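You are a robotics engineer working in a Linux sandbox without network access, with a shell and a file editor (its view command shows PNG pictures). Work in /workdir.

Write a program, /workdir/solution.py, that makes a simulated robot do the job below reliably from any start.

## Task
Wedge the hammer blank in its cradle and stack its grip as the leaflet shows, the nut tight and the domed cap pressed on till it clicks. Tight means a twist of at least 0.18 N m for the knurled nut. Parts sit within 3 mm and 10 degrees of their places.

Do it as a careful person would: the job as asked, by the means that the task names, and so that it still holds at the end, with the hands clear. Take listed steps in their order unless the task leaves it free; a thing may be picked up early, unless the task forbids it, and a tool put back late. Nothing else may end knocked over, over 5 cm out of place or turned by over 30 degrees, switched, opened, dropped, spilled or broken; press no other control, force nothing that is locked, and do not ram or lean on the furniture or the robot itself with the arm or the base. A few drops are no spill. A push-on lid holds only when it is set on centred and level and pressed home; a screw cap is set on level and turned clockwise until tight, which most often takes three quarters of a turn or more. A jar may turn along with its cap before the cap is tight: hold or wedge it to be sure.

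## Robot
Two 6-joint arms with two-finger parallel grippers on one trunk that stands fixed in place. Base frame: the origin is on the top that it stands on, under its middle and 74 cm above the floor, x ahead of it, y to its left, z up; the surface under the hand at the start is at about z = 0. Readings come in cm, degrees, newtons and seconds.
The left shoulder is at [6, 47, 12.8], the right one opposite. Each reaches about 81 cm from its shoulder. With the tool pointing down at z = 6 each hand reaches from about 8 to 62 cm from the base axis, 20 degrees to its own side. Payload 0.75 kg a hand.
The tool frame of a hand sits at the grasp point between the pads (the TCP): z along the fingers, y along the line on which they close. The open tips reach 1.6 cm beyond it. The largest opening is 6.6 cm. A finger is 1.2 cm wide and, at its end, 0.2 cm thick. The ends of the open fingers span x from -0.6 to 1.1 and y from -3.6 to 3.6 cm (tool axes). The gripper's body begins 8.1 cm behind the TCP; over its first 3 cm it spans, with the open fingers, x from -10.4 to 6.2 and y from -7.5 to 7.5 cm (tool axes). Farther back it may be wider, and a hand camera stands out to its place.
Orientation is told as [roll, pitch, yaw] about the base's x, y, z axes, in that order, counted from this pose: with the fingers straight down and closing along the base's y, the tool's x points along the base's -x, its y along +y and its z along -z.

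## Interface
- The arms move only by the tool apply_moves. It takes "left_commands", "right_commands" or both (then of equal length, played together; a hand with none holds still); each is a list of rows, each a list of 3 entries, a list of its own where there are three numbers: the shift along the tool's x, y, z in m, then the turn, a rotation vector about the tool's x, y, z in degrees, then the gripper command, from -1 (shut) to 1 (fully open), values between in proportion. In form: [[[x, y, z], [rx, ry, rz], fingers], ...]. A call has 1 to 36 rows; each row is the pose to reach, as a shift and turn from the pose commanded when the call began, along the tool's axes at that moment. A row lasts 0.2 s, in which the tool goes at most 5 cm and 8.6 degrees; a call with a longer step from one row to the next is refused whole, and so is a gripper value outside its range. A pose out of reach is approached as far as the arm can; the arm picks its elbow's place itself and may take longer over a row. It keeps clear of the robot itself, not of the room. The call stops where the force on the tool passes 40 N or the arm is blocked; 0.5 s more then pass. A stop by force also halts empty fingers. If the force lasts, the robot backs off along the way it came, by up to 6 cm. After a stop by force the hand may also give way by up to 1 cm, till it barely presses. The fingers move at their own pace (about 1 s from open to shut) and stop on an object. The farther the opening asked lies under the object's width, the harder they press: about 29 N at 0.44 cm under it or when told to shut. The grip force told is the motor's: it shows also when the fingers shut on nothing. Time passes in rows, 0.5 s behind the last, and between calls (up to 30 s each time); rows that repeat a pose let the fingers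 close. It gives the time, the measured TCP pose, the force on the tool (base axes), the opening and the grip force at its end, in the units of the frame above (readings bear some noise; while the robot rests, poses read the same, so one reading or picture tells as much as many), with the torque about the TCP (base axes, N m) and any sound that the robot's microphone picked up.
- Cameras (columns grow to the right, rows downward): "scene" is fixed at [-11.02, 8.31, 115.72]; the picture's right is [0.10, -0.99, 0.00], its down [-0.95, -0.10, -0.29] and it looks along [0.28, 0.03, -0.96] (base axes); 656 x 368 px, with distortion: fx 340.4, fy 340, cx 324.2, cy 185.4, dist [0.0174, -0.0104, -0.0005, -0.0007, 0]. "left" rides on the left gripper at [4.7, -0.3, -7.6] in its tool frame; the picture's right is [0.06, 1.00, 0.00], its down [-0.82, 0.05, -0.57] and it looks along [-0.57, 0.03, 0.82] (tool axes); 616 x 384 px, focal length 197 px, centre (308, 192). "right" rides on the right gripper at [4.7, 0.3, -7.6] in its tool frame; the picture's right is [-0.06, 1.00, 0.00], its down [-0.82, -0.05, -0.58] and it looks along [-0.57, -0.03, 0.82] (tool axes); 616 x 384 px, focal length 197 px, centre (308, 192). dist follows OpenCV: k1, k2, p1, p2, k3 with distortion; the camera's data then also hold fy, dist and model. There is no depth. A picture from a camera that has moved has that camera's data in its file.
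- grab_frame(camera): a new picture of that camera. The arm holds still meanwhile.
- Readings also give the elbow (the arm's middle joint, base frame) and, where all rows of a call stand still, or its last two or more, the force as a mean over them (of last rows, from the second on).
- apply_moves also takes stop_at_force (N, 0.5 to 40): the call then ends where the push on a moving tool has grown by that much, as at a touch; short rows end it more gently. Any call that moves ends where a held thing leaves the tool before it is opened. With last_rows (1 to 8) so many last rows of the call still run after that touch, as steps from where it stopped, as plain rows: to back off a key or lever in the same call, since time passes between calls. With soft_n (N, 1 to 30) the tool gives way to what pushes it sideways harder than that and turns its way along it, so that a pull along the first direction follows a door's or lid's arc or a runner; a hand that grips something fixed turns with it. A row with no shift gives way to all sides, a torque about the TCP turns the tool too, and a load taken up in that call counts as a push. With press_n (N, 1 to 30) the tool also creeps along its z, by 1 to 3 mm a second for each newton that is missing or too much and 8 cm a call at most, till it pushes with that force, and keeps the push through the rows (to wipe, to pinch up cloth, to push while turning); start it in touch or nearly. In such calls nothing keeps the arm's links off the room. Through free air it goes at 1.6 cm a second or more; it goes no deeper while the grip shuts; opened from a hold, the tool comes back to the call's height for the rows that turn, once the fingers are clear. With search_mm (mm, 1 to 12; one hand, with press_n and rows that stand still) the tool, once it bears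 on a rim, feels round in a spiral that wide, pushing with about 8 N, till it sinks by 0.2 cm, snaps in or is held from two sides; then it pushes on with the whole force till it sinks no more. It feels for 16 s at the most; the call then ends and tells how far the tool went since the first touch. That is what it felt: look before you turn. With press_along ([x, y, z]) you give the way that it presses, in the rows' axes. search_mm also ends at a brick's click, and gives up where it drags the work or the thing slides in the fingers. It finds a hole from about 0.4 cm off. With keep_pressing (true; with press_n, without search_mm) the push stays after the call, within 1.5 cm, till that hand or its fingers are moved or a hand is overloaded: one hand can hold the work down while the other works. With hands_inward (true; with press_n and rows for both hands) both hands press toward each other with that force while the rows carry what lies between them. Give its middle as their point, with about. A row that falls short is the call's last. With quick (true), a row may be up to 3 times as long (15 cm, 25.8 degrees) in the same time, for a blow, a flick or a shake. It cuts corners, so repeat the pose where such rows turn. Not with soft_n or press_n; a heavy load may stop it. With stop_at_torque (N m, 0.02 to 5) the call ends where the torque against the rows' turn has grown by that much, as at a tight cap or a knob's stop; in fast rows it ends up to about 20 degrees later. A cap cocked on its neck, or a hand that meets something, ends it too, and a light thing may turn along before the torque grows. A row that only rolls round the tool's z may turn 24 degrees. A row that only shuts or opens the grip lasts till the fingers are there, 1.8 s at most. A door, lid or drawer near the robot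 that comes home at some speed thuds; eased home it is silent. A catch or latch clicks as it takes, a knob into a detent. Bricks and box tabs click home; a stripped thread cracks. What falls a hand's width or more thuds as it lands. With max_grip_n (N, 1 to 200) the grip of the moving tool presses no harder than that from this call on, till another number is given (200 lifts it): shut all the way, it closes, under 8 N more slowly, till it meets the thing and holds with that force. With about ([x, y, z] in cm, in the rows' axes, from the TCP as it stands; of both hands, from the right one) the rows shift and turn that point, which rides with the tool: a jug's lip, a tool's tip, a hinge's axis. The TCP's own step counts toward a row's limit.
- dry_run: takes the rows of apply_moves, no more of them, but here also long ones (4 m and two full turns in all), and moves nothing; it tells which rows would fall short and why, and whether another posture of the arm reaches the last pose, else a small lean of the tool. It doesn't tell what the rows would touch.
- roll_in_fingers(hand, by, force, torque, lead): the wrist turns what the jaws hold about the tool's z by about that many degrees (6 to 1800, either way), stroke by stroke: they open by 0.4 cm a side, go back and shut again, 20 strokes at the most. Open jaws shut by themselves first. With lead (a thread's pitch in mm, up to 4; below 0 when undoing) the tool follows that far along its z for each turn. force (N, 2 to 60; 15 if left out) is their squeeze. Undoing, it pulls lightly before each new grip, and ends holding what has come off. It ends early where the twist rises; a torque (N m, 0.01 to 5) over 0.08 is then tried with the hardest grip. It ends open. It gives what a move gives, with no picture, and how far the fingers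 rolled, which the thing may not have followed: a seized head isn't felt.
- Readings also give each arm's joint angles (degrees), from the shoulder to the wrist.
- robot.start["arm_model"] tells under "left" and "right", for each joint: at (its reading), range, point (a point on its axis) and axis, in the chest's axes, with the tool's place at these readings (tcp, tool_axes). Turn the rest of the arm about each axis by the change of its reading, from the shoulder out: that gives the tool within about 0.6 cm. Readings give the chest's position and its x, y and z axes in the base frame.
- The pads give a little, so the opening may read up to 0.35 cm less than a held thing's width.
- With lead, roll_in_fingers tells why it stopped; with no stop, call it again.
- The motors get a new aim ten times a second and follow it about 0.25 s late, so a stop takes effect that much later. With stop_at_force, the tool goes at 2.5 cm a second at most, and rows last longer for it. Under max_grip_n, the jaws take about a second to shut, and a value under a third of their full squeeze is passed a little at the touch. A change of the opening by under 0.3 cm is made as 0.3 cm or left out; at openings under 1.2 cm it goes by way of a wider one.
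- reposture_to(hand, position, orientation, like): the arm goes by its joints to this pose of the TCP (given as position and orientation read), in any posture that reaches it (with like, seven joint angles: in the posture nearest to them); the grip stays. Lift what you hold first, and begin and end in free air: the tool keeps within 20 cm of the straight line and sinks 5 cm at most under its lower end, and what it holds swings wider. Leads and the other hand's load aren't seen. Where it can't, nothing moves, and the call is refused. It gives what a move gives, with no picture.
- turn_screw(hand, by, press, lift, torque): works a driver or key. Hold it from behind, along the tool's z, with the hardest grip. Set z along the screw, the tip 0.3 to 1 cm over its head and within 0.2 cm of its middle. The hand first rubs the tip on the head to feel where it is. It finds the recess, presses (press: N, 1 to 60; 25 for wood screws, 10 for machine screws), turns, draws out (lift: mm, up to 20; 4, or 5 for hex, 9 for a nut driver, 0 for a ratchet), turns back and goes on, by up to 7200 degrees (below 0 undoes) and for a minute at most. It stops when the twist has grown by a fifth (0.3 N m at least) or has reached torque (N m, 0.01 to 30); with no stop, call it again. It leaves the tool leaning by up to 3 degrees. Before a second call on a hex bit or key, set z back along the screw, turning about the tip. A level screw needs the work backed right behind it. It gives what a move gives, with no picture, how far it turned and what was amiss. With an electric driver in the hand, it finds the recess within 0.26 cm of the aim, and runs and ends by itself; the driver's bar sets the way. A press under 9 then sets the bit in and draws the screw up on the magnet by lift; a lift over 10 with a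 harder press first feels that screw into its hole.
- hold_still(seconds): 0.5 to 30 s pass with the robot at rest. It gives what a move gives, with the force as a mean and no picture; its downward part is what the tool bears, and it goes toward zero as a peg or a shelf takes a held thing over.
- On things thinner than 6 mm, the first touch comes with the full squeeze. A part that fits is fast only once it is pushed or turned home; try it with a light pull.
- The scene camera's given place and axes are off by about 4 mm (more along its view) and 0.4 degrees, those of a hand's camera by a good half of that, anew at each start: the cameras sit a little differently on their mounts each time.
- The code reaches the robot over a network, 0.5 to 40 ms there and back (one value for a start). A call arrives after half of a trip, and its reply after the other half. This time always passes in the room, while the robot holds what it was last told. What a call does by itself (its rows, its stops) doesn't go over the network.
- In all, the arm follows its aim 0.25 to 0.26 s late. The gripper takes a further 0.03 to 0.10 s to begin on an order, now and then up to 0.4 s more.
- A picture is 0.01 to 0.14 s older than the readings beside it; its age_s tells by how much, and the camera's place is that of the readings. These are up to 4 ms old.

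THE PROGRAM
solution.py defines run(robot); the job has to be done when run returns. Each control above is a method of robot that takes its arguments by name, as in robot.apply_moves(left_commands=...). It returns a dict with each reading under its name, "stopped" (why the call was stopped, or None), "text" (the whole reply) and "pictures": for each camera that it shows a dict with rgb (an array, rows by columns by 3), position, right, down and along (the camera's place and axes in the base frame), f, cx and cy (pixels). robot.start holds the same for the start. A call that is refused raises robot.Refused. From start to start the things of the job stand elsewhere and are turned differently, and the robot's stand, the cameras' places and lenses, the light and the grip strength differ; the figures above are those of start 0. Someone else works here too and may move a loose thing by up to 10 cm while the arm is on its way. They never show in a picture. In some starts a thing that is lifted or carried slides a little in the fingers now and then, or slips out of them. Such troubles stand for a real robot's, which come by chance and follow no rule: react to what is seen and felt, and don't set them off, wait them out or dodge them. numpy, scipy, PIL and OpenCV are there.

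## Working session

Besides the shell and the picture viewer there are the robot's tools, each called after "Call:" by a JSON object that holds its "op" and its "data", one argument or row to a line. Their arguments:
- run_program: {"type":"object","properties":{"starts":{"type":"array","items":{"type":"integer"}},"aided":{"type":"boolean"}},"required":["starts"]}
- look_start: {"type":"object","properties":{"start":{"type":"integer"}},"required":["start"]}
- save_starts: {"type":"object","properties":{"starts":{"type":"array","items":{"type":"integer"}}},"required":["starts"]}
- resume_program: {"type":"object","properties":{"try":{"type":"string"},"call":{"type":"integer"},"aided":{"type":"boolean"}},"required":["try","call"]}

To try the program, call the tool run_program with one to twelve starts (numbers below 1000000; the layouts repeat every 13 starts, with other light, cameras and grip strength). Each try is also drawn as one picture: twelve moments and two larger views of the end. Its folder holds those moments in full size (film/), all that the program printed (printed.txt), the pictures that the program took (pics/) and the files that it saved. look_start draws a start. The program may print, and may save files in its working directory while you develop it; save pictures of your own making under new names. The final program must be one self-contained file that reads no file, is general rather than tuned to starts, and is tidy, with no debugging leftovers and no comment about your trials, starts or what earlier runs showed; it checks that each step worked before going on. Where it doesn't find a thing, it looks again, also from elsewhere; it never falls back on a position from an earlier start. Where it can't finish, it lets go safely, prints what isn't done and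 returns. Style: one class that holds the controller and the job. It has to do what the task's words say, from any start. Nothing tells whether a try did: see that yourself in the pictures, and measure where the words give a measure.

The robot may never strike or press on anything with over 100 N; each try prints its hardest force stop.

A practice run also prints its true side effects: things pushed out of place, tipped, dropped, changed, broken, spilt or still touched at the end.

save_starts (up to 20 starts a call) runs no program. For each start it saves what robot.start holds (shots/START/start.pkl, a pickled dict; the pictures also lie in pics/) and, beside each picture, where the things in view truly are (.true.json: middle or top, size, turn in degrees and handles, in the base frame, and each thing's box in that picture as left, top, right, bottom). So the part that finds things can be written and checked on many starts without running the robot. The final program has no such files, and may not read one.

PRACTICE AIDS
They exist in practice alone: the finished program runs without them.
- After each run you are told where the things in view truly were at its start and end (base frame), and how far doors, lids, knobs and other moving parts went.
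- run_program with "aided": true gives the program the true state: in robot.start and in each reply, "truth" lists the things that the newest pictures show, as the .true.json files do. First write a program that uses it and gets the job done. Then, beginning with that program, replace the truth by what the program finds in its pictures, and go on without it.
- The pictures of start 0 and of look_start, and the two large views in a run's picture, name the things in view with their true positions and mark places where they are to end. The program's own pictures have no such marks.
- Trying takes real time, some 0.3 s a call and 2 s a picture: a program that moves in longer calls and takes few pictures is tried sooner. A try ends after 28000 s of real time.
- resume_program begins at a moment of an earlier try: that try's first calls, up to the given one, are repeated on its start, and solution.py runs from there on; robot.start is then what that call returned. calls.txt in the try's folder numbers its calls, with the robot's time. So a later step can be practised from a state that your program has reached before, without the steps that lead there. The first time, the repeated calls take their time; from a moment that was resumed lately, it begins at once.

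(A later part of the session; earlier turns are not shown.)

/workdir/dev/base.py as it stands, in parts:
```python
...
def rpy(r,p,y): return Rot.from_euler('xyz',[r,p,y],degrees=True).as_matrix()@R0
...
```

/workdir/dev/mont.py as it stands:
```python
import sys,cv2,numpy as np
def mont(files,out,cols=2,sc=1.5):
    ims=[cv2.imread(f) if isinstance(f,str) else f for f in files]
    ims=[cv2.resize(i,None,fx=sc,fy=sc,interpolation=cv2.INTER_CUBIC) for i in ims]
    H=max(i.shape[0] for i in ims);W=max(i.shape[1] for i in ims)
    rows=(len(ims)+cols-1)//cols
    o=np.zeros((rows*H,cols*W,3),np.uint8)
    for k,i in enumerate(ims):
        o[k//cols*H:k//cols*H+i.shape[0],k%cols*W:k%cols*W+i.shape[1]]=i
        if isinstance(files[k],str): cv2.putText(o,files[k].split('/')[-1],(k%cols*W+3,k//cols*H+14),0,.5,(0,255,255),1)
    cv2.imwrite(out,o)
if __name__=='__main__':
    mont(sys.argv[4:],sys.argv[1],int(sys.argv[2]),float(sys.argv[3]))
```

View /workdir/tmp/a.png

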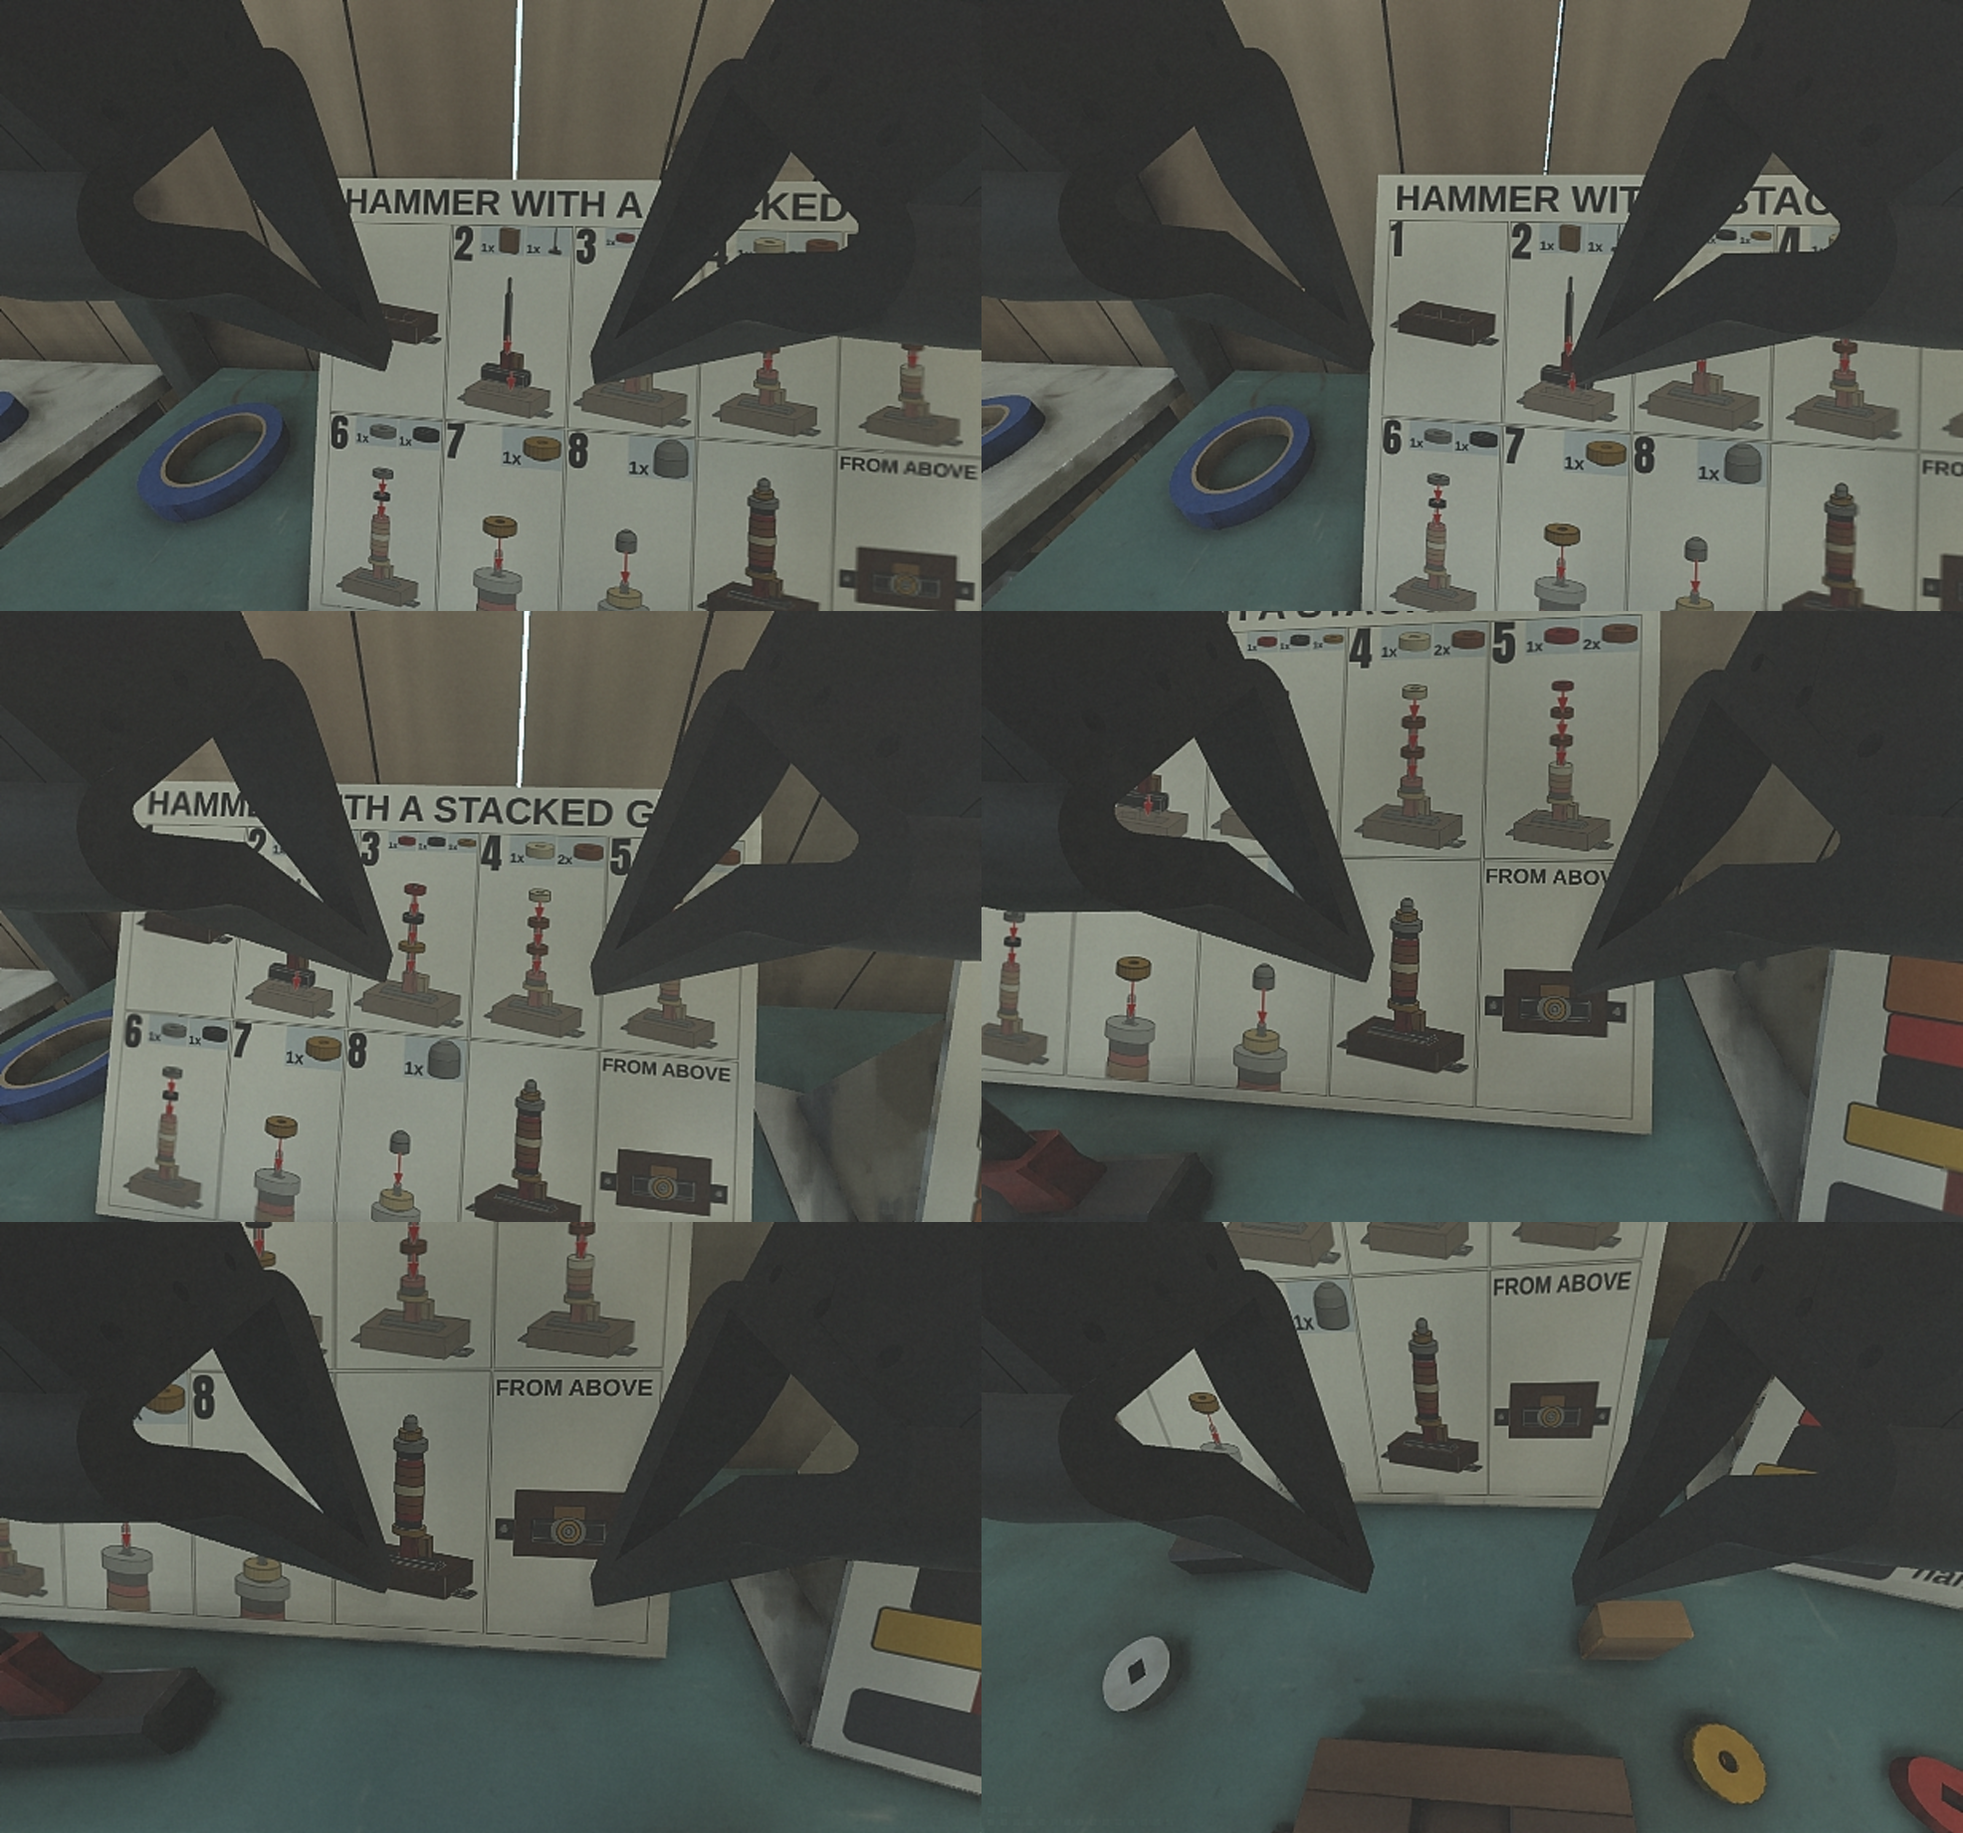

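View /workdir/tmp/b.png

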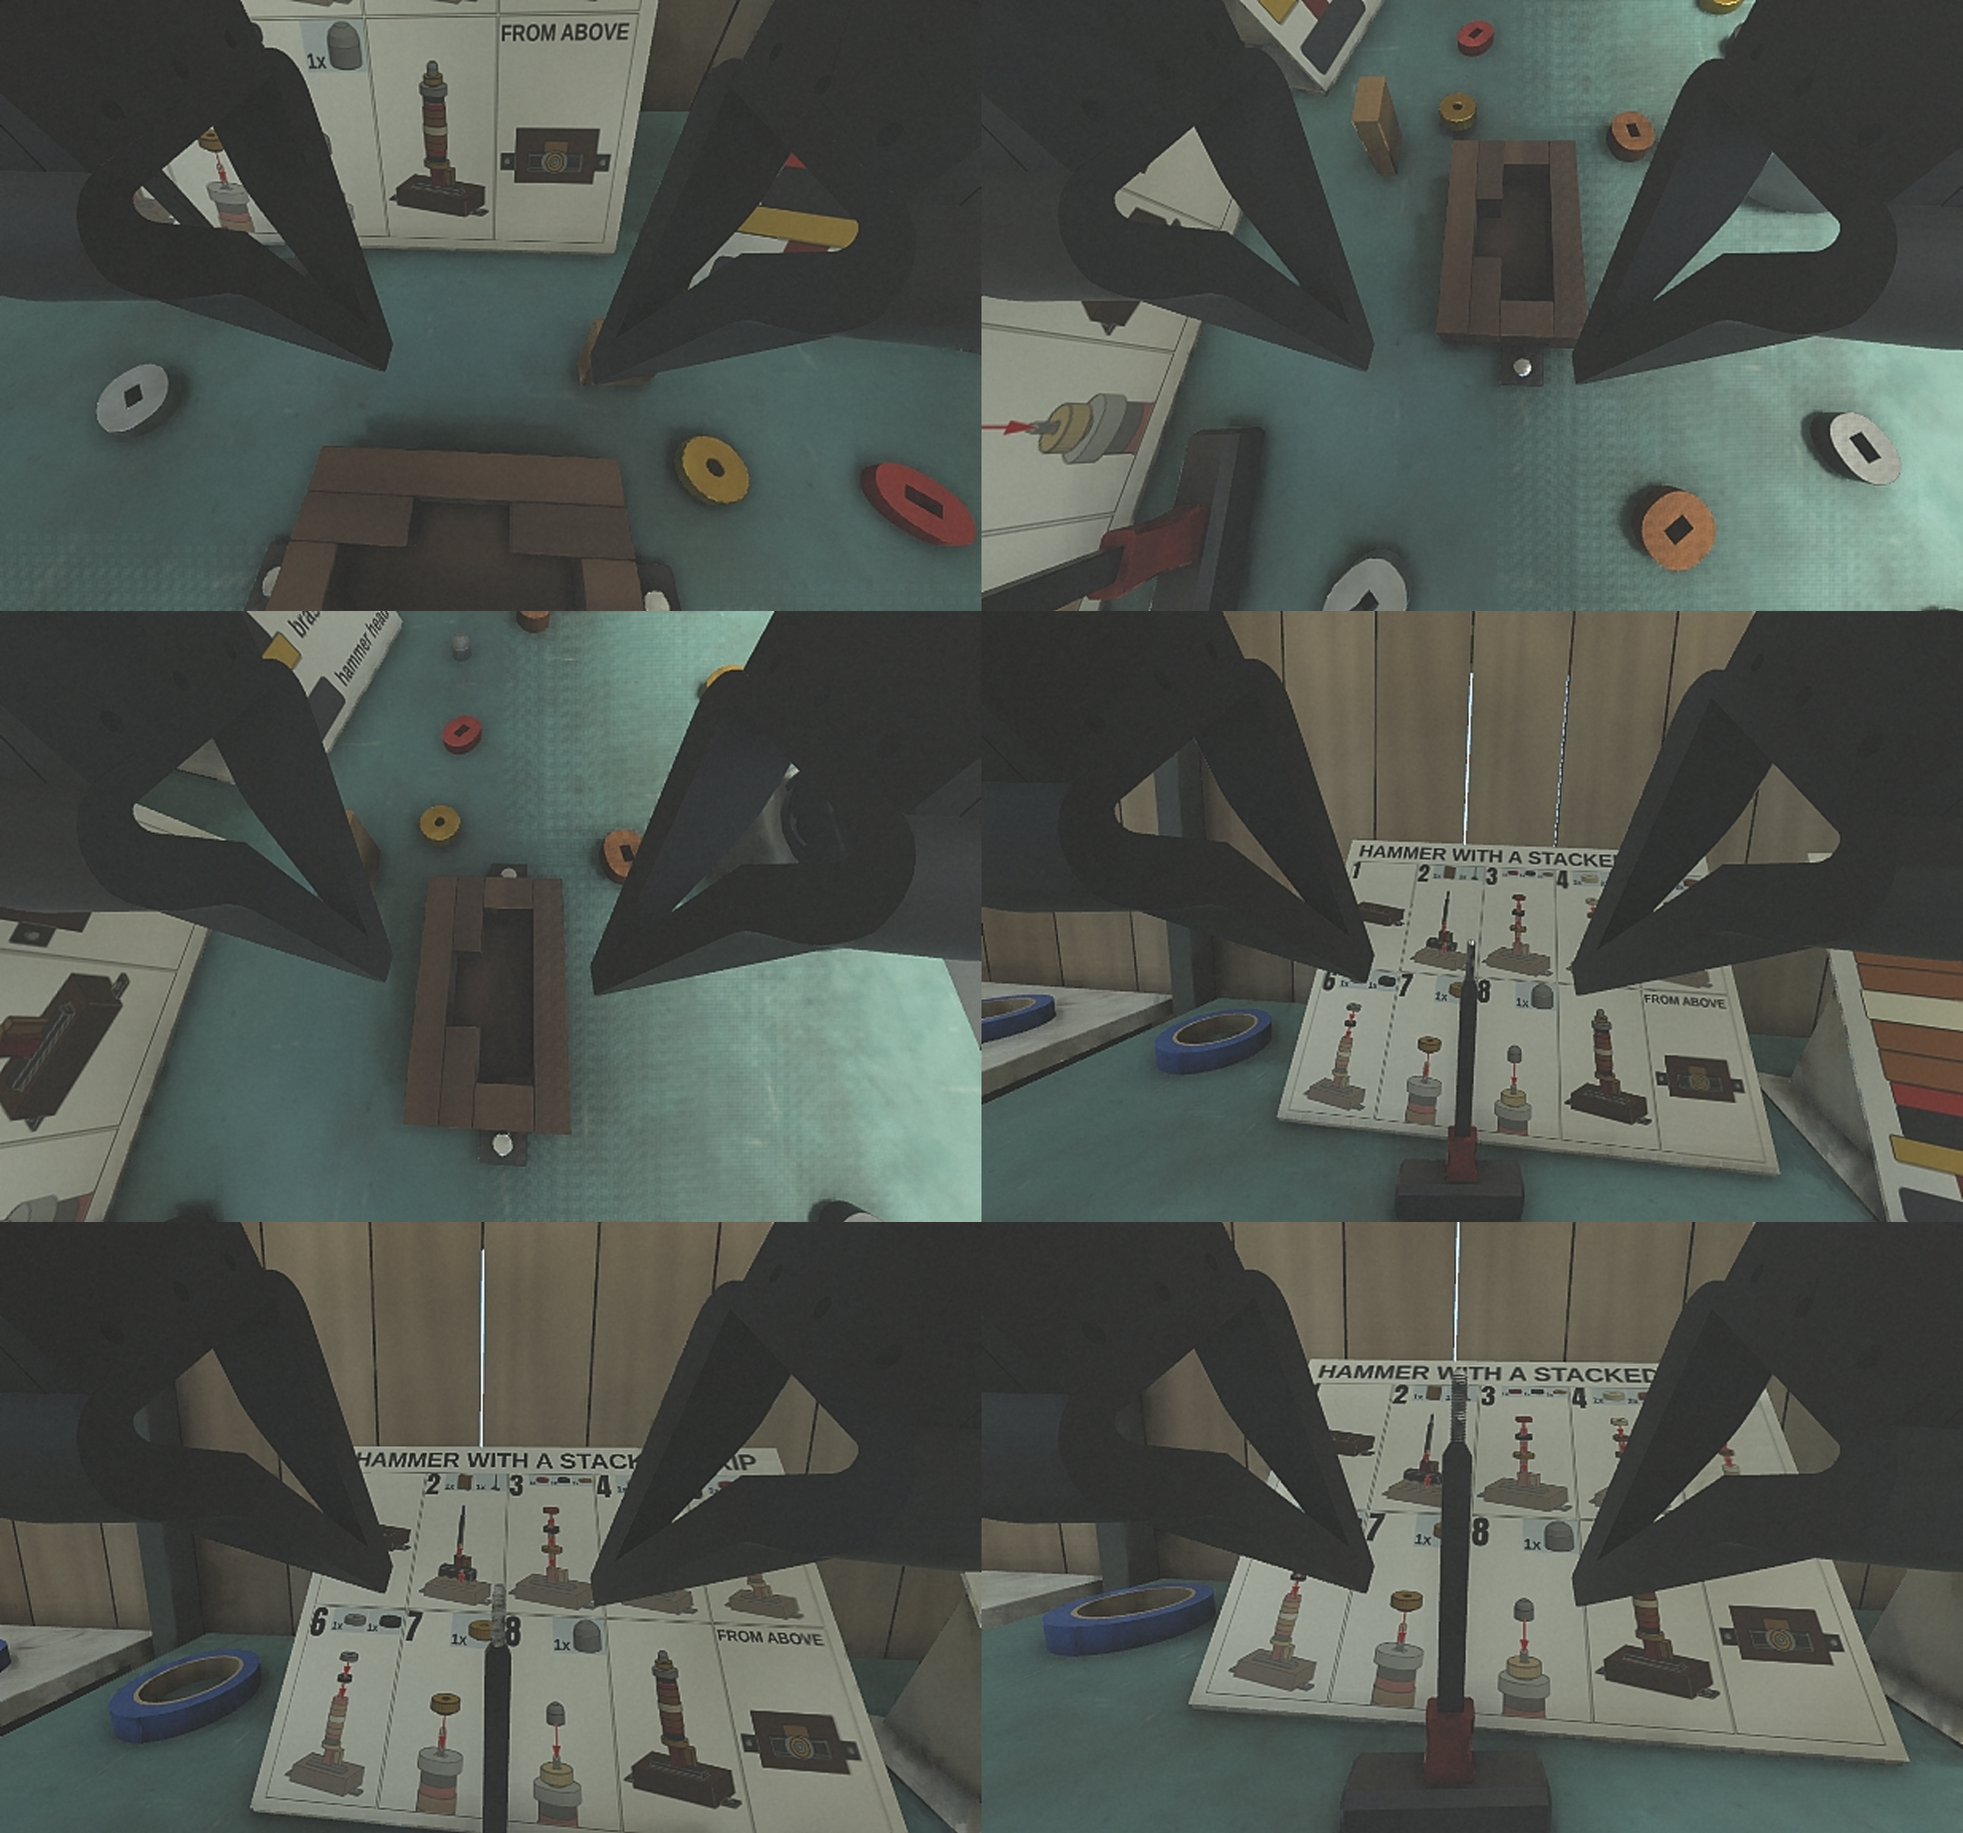

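View /workdir/tmp/c.png

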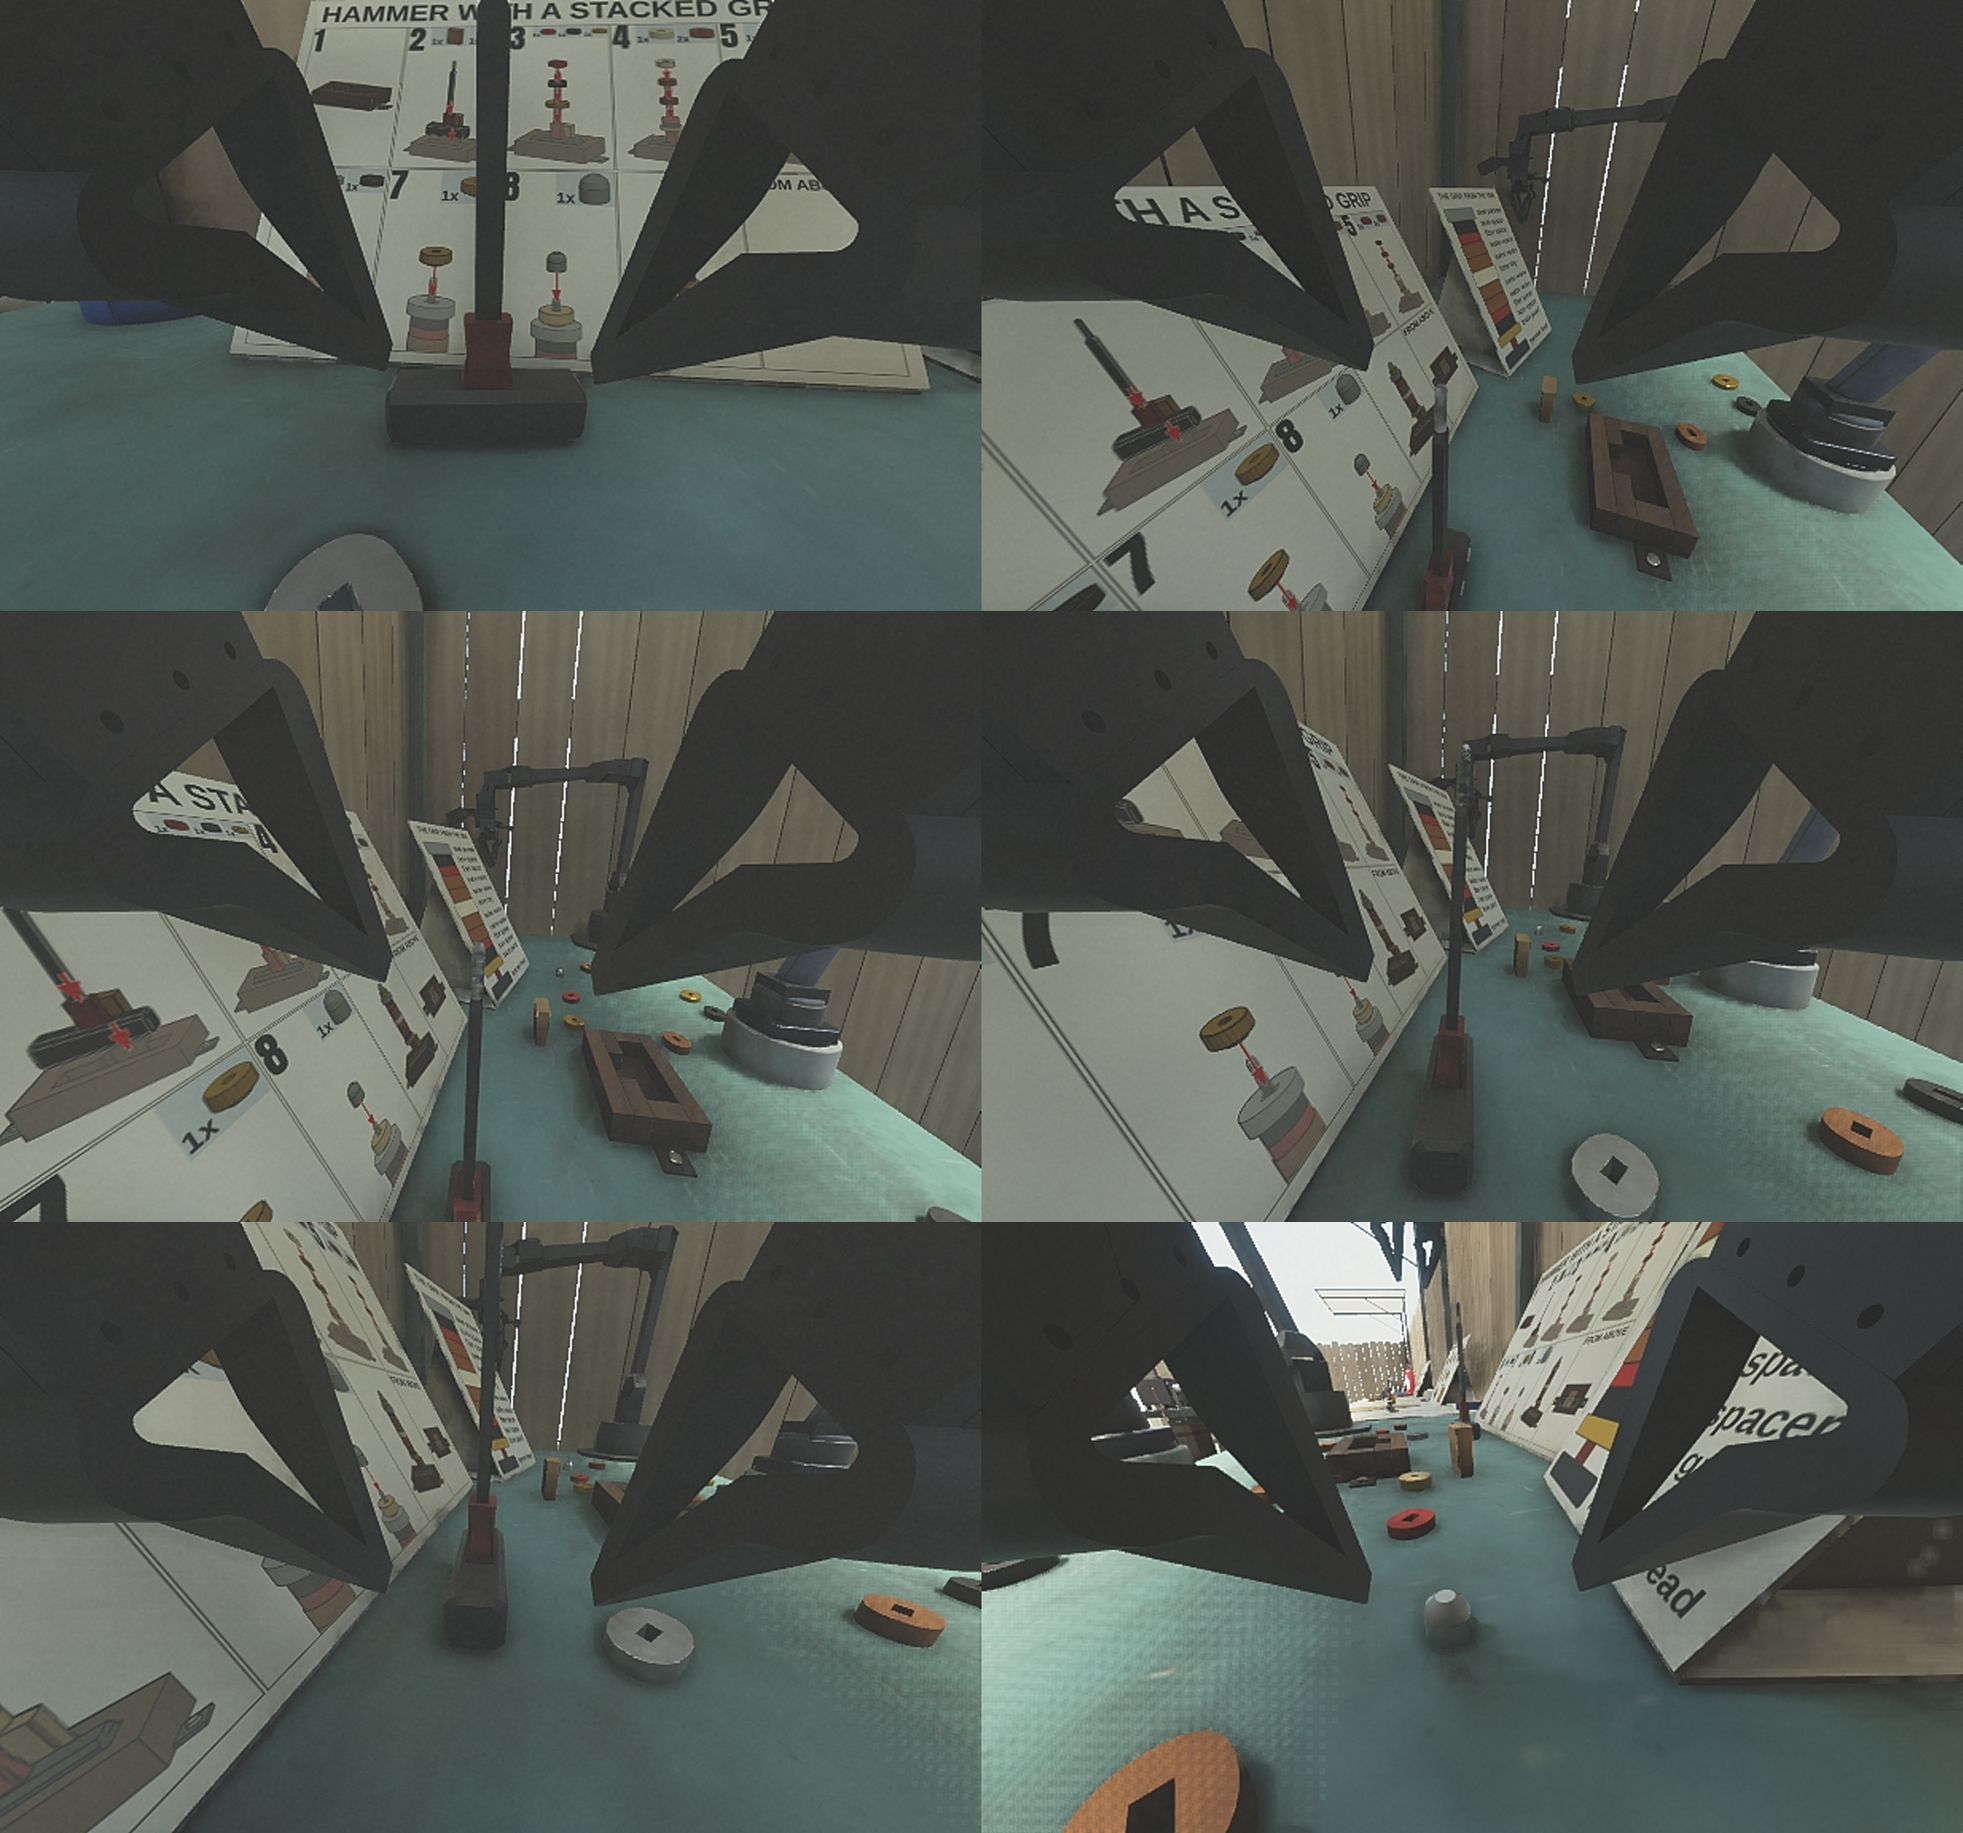

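View /workdir/tmp/d.png

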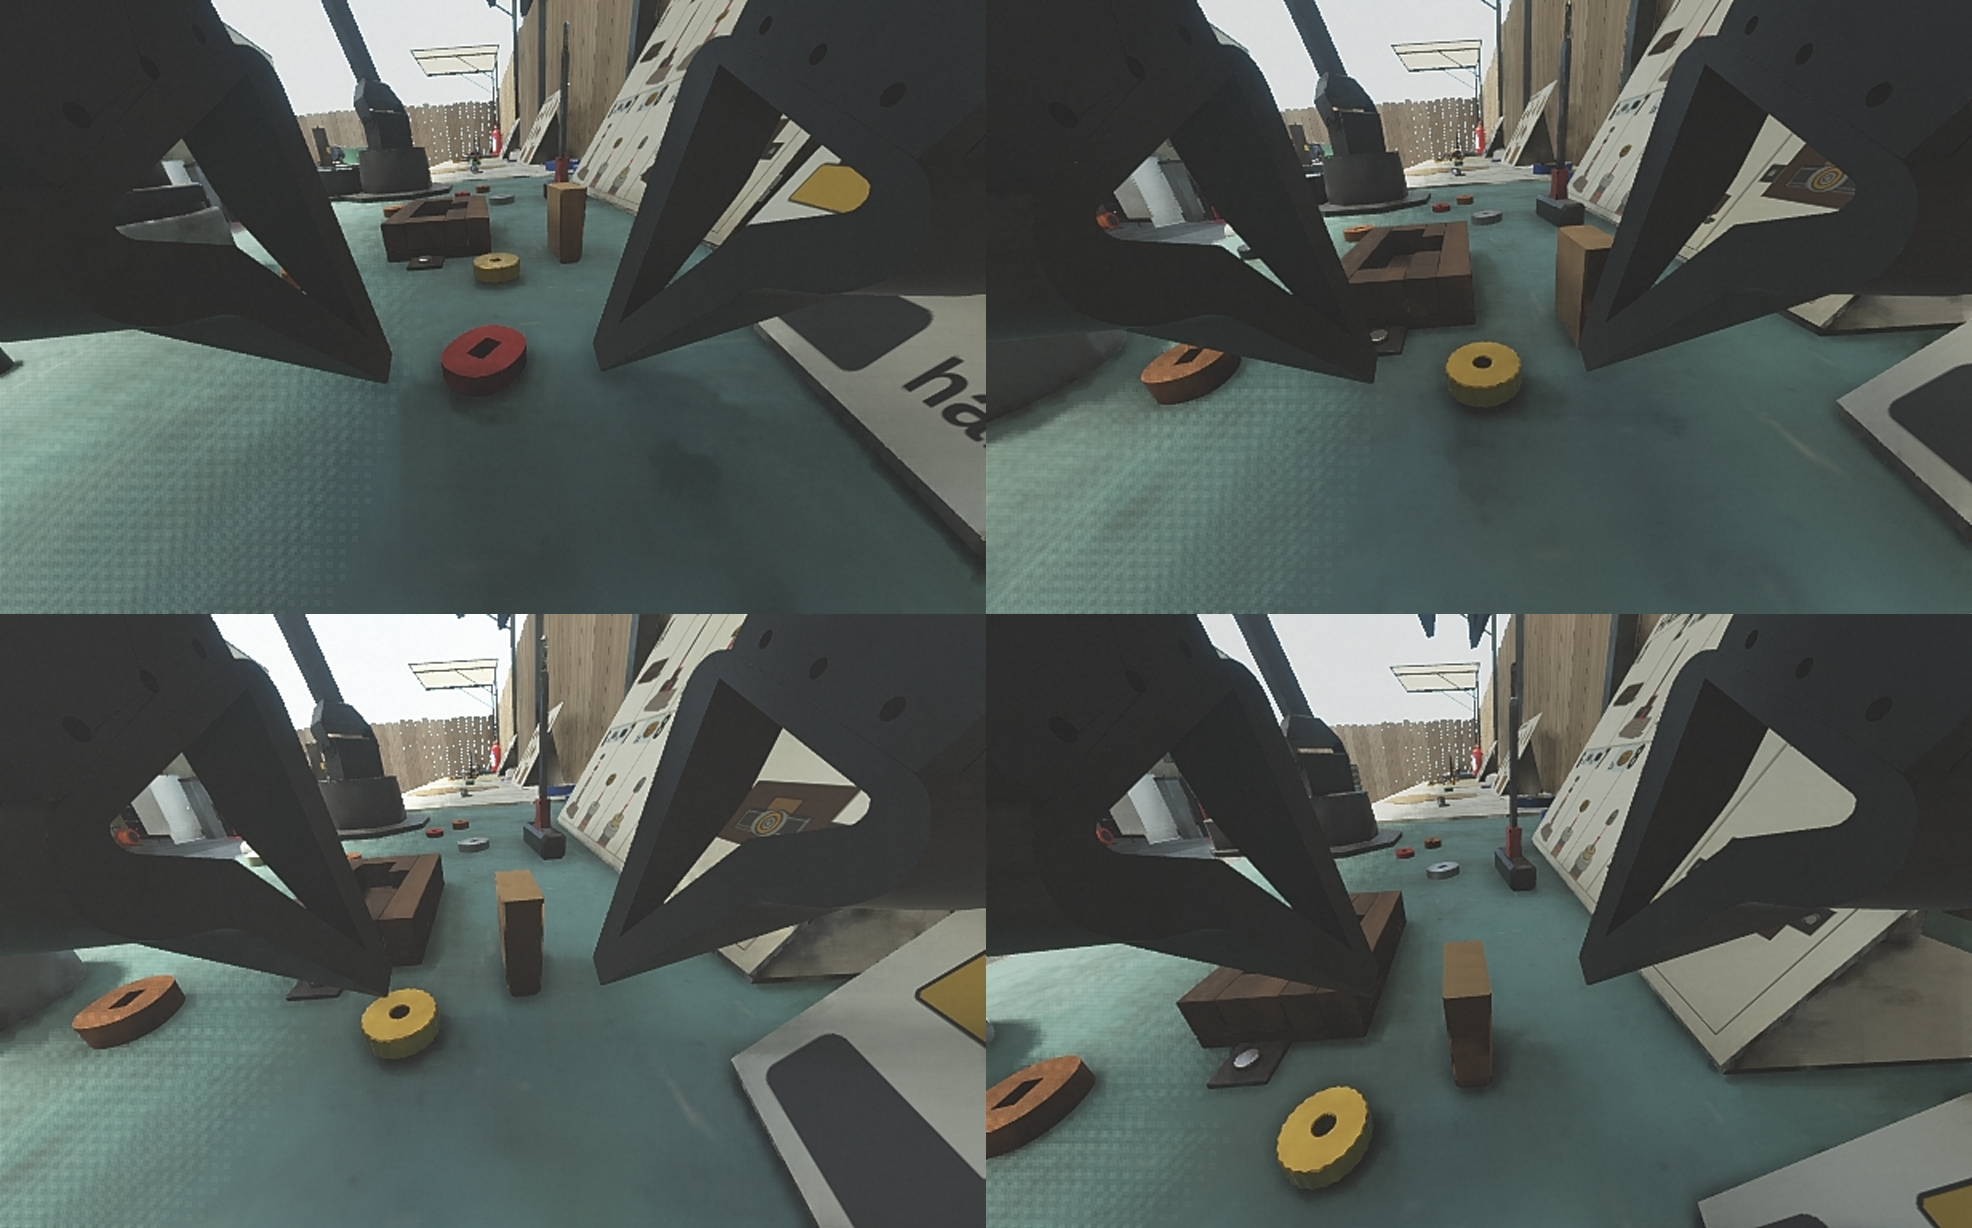

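```bash
cd /workdir; python3 - <<'E'
import pickle,numpy as np,sys
sys.path.insert(0,'dev')
from base import rpy
np.set_printoptions(precision=3,suppress=True,linewidth=200)
for s in range(13):
    d=pickle.load(open(f'shots/{s}/start.pkl','rb'))
    for h in ['left','right']:
        p=d['pictures'][h]; R=rpy(*d[h+'_orientation']); t=np.array(d[h+'_position'])
        print(s,h,R.T@(p['position']-t),R.T@p['right'],R.T@p['along'],{k:v for k,v in p.items() if k in('f','cx','cy','fy','dist')},p['rgb'].shape,d[h+'_grip_width'],d[h+'_joint angles'])
    p=d['pictures']['scene']; print('   ',{k:v for k,v in p.items() if k in('f','cx','cy','fy','dist','model')},p['rgb'].shape)
L=pickle.load(open('runs/003_start0/log.pkl','rb'))
print(L[0].keys(),L[0]['taken'])
E
cat runs/003_start0/calls.txt | head -5; ls runs/003_start0/pics | head; cat runs/003_start0/pics/003_left.json
```

```text
0 left [ 4.694 -0.238 -7.651] [ 0.061  0.998 -0.   ] [-0.573  0.035  0.819] {'f': 196.9, 'cx': 308.0, 'cy': 192.0} (384, 616, 3) 6.59 [15.0, -18.0, 0.0, 104.6, 0.0, 94.6, 14.8]
0 right [ 4.694  0.291 -7.542] [-0.059  0.998  0.   ] [-0.573 -0.034  0.819] {'f': 196.9, 'cx': 308.0, 'cy': 192.0} (384, 616, 3) 6.59 [0.1, -3.7, 0.0, 99.3, -0.1, 85.5, -0.3]
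    {'f': 340.4, 'cx': 324.2, 'cy': 185.4, 'fy': 340.0, 'dist': array([ 0.017, -0.01 , -0.001, -0.001,  0.   ]), 'model': 'radial'} (368, 656, 3)
1 left [ 4.68  -0.308 -7.621] [ 0.062  0.998 -0.   ] [-0.574  0.036  0.818] {'f': 196.9, 'cx': 308.0, 'cy': 192.0} (384, 616, 3) 6.6 [36.3, -7.6, 0.0, 75.1, 0.1, 113.6, 36.3]
1 right [ 4.705  0.305 -7.562] [-0.059  0.998 -0.   ] [-0.574 -0.034  0.818] {'f': 196.9, 'cx': 308.0, 'cy': 192.0} (384, 616, 3) 6.6 [0.1, -3.7, 0.0, 99.3, -0.1, 85.5, 0.1]
    {'f': 383.7, 'cx': 324.2, 'cy': 185.4, 'fy': 383.2, 'dist': array([ 0.017, -0.01 , -0.001, -0.001,  0.   ]), 'model': 'radial'} (368, 656, 3)
2 left [ 4.714 -0.257 -7.651] [ 0.06   0.998 -0.   ] [-0.574  0.035  0.818] {'f': 196.9, 'cx': 308.0, 'cy': 192.0} (384, 616, 3) 6.6 [19.5, -15.7, 0.0, 90.2, 0.0, 106.6, 19.5]
2 right [ 4.73   0.289 -7.563] [-0.061  0.998 -0.   ] [-0.575 -0.035  0.817] {'f': 196.9, 'cx': 308.0, 'cy': 192.0} (384, 616, 3) 6.6 [0.1, -3.7, 0.0, 99.3, -0.1, 85.6, 0.2]
    {'f': 387.9, 'cx': 324.2, 'cy': 185.4, 'fy': 387.4, 'dist': array([ 0.017, -0.01 , -0.001, -0.001,  0.   ]), 'model': 'radial'} (368, 656, 3)
3 left [ 4.674 -0.295 -7.631] [0.058 0.998 0.001] [-0.574  0.033  0.818] {'f': 196.9, 'cx': 308.0, 'cy': 192.0} (384, 616, 3) 6.6 [4.5, -14.0, 0.0, 99.1, -0.1, 95.9, 4.5]
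3 right [ 4.688  0.275 -7.524] [-0.06   0.998  0.   ] [-0.575 -0.035  0.818] {'f': 196.9, 'cx': 308.0, 'cy': 192.0} (384, 616, 3) 6.6 [0.3, -3.7, 0.0, 99.4, -0.1, 85.6, 0.2]
    {'f': 265.4, 'cx': 324.2, 'cy': 185.4, 'fy': 265.0, 'dist': array([ 0.017, -0.01 , -0.001, -0.001,  0.   ]), 'model': 'radial'} (368, 656, 3)
4 left [ 4.681 -0.243 -7.648] [0.059 0.998 0.002] [-0.574  0.032  0.819] {'f': 196.9, 'cx': 308.0, 'cy': 192.0} (384, 616, 3) 6.59 [9.7, -19.1, 0.0, 101.8, 0.0, 98.3, 9.6]
4 right [ 4.695  0.286 -7.551] [-0.059  0.998  0.002] [-0.575 -0.036  0.818] {'f': 196.9, 'cx': 308.0, 'cy': 192.0} (384, 616, 3) 6.59 [0.1, -3.7, 0.0, 99.3, 0.0, 85.5, -0.2]
    {'f': 498.4, 'cx': 324.2, 'cy': 185.4, 'fy': 497.8, 'dist': array([ 0.017, -0.01 , -0.001, -0.001,  0.   ]), 'model': 'radial'} (368, 656, 3)
5 left [ 4.704 -0.25  -7.659] [0.06  0.998 0.   ] [-0.574  0.034  0.818] {'f': 196.9, 'cx': 308.0, 'cy': 192.0} (384, 616, 3) 6.61 [0.0, -14.8, 0.0, 103.1, 0.0, 92.7, -0.1]
5 right [ 4.697  0.266 -7.554] [-0.058  0.998 -0.001] [-0.575 -0.033  0.817] {'f': 196.9, 'cx': 308.0, 'cy': 192.0} (384, 616, 3) 6.61 [0.2, -3.7, 0.0, 99.4, -0.1, 85.5, -0.4]
    {'f': 345.9, 'cx': 324.2, 'cy': 185.4, 'fy': 345.4, 'dist': array([ 0.017, -0.01 , -0.001, -0.001,  0.   ]), 'model': 'radial'} (368, 656, 3)
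6 left [ 4.703 -0.265 -7.621] [0.061 0.998 0.001] [-0.575  0.035  0.818] {'f': 196.9, 'cx': 308.0, 'cy': 192.0} (384, 616, 3) 6.6 [22.9, -16.1, 0.0, 104.3, 0.0, 92.9, 22.8]
6 right [ 4.686  0.297 -7.552] [-0.058  0.998  0.001] [-0.574 -0.035  0.818] {'f': 196.9, 'cx': 308.0, 'cy': 192.0} (384, 616, 3) 6.6 [0.2, -3.7, 0.0, 99.3, -0.1, 85.5, 0.2]
    {'f': 495.2, 'cx': 324.2, 'cy': 185.4, 'fy': 494.6, 'dist': array([ 0.017, -0.01 , -0.001, -0.001,  0.   ]), 'model': 'radial'} (368, 656, 3)
7 left [ 4.688 -0.305 -7.633] [0.06  0.998 0.   ] [-0.574  0.035  0.818] {'f': 196.9, 'cx': 308.0, 'cy': 192.0} (384, 616, 3) 6.59 [7.4, -6.6, 0.0, 94.1, 0.0, 93.6, 7.4]
7 right [ 4.727  0.269 -7.561] [-0.059  0.998 -0.   ] [-0.574 -0.033  0.818] {'f': 196.9, 'cx': 308.0, 'cy': 192.0} (384, 616, 3) 6.59 [0.1, -3.7, 0.0, 99.3, -0.1, 85.5, 0.2]
    {'f': 413.0, 'cx': 324.2, 'cy': 185.4, 'fy': 412.5, 'dist': array([ 0.017, -0.01 , -0.001, -0.001,  0.   ]), 'model': 'radial'} (368, 656, 3)
8 left [ 4.694 -0.275 -7.63 ] [ 0.057  0.998 -0.   ] [-0.573  0.033  0.819] {'f': 196.9, 'cx': 308.0, 'cy': 192.0} (384, 616, 3) 6.6 [8.6, -16.1, 0.0, 99.3, 0.0, 97.9, 8.7]
8 right [ 4.702  0.288 -7.547] [-0.062  0.998 -0.001] [-0.573 -0.034  0.819] {'f': 196.9, 'cx': 308.0, 'cy': 192.0} (384, 616, 3) 6.6 [64.5, 49.1, 0.0, 15.5, 0.1, 117.3, 64.0]
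    {'f': 484.7, 'cx': 324.2, 'cy': 185.4, 'fy': 484.0, 'dist': array([ 0.017, -0.01 , -0.001, -0.001,  0.   ]), 'model': 'radial'} (368, 656, 3)
9 left [ 4.694 -0.303 -7.639] [0.06  0.998 0.   ] [-0.574  0.034  0.818] {'f': 196.9, 'cx': 308.0, 'cy': 192.0} (384, 616, 3) 6.59 [-2.6, -17.3, 0.0, 93.0, 0.0, 105.4, -2.6]
9 right [ 4.698  0.279 -7.543] [-0.059  0.998  0.001] [-0.575 -0.034  0.817] {'f': 196.9, 'cx': 308.0, 'cy': 192.0} (384, 616, 3) 6.59 [0.0, -3.7, 0.0, 99.4, 0.1, 85.6, -0.3]
    {'f': 359.4, 'cx': 324.2, 'cy': 185.4, 'fy': 359.0, 'dist': array([ 0.017, -0.01 , -0.001, -0.001,  0.   ]), 'model': 'radial'} (368, 656, 3)
10 left [ 4.684 -0.244 -7.671] [ 0.06   0.998 -0.   ] [-0.574  0.035  0.818] {'f': 196.9, 'cx': 308.0, 'cy': 192.0} (384, 616, 3) 6.6 [23.0, -10.8, 0.0, 96.0, 0.0, 95.9, 22.9]
10 right [ 4.696  0.31  -7.569] [-0.06   0.998 -0.001] [-0.573 -0.034  0.819] {'f': 196.9, 'cx': 308.0, 'cy': 192.0} (384, 616, 3) 6.6 [64.5, 46.5, 0.0, 18.7, 0.1, 115.5, 63.9]
    {'f': 498.4, 'cx': 324.2, 'cy': 185.4, 'fy': 497.8, 'dist': array([ 0.017, -0.01 , -0.001, -0.001,  0.   ]), 'model': 'radial'} (368, 656, 3)
11 left [ 4.701 -0.24  -7.638] [0.058 0.998 0.   ] [-0.573  0.033  0.819] {'f': 196.9, 'cx': 308.0, 'cy': 192.0} (384, 616, 3) 6.61 [16.7, -10.7, 0.0, 84.2, 0.0, 107.5, 16.7]
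11 right [ 4.685  0.273 -7.552] [-0.061  0.998 -0.001] [-0.574 -0.035  0.818] {'f': 196.9, 'cx': 308.0, 'cy': 192.0} (384, 616, 3) 6.61 [0.0, -3.7, 0.0, 99.3, -0.1, 85.5, -0.3]
    {'f': 459.3, 'cx': 324.2, 'cy': 185.4, 'fy': 458.7, 'dist': array([ 0.017, -0.01 , -0.001, -0.001,  0.   ]), 'model': 'radial'} (368, 656, 3)
12 left [ 4.694 -0.27  -7.661] [0.06  0.998 0.001] [-0.575  0.034  0.818] {'f': 196.9, 'cx': 308.0, 'cy': 192.0} (384, 616, 3) 6.59 [20.8, -11.6, 0.0, 96.7, 0.1, 96.0, 20.7]
12 right [ 4.722  0.306 -7.559] [-0.059  0.998  0.001] [-0.574 -0.035  0.818] {'f': 196.9, 'cx': 308.0, 'cy': 192.0} (384, 616, 3) 6.59 [-0.1, -3.7, 0.0, 99.3, 0.0, 85.5, -0.3]
    {'f': 414.2, 'cx': 324.2, 'cy': 185.4, 'fy': 413.7, 'dist': array([ 0.017, -0.01 , -0.001, -0.001,  0.   ]), 'model': 'radial'} (368, 656, 3)
dict_keys(['stopped', 'text', 'taken', 'truth', 'pic', 'cam', 'tag']) 
1 1.5 s apply_moves
2 3.1 s apply_moves
3 3.1 s grab_frame
4 4.3 s apply_moves
5 4.3 s grab_frame
000_left.json
000_left.png
000_right.json
000_right.png
000_scene.json
000_scene.png
003_left.json
003_left.png
005_left.json
005_left.png
{"position": [30.44, 27.47, 29.34], "right": [-0.0549, 0.9979, -0.0332], "down": [0.499, 0.0562, 0.8647], "along": [0.8648, 0.031, -0.5011], "f": 196.9, "cx": 308.0, "cy": 192.0, "age_s": 0.037}
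```

```bash
cd /workdir; python3 - <<'E'
import cv2,sys,pickle,numpy as np
sys.path.insert(0,'dev')
from mont import mont
L=pickle.load(open('runs/003_start0/log.pkl','rb'))
I=[d['pic']['rgb'][::-1,::-1,::-1].copy() for d in L]
def g(im): return (255*np.clip(im/160.,0,1)**.7).astype(np.uint8)
def c(i,x,y,w=160,h=160): return g(I[i][y:y+h,x:x+w])
mont([c(12,220,150),c(11,220,70),c(10,230,210),c(15,230,220),c(16,230,130),c(8,225,160,160,200),c(21,220,180),c(17,215,180),c(20,220,140)],'tmp/a.png',3,4)
E
```

```text
(no output)
```

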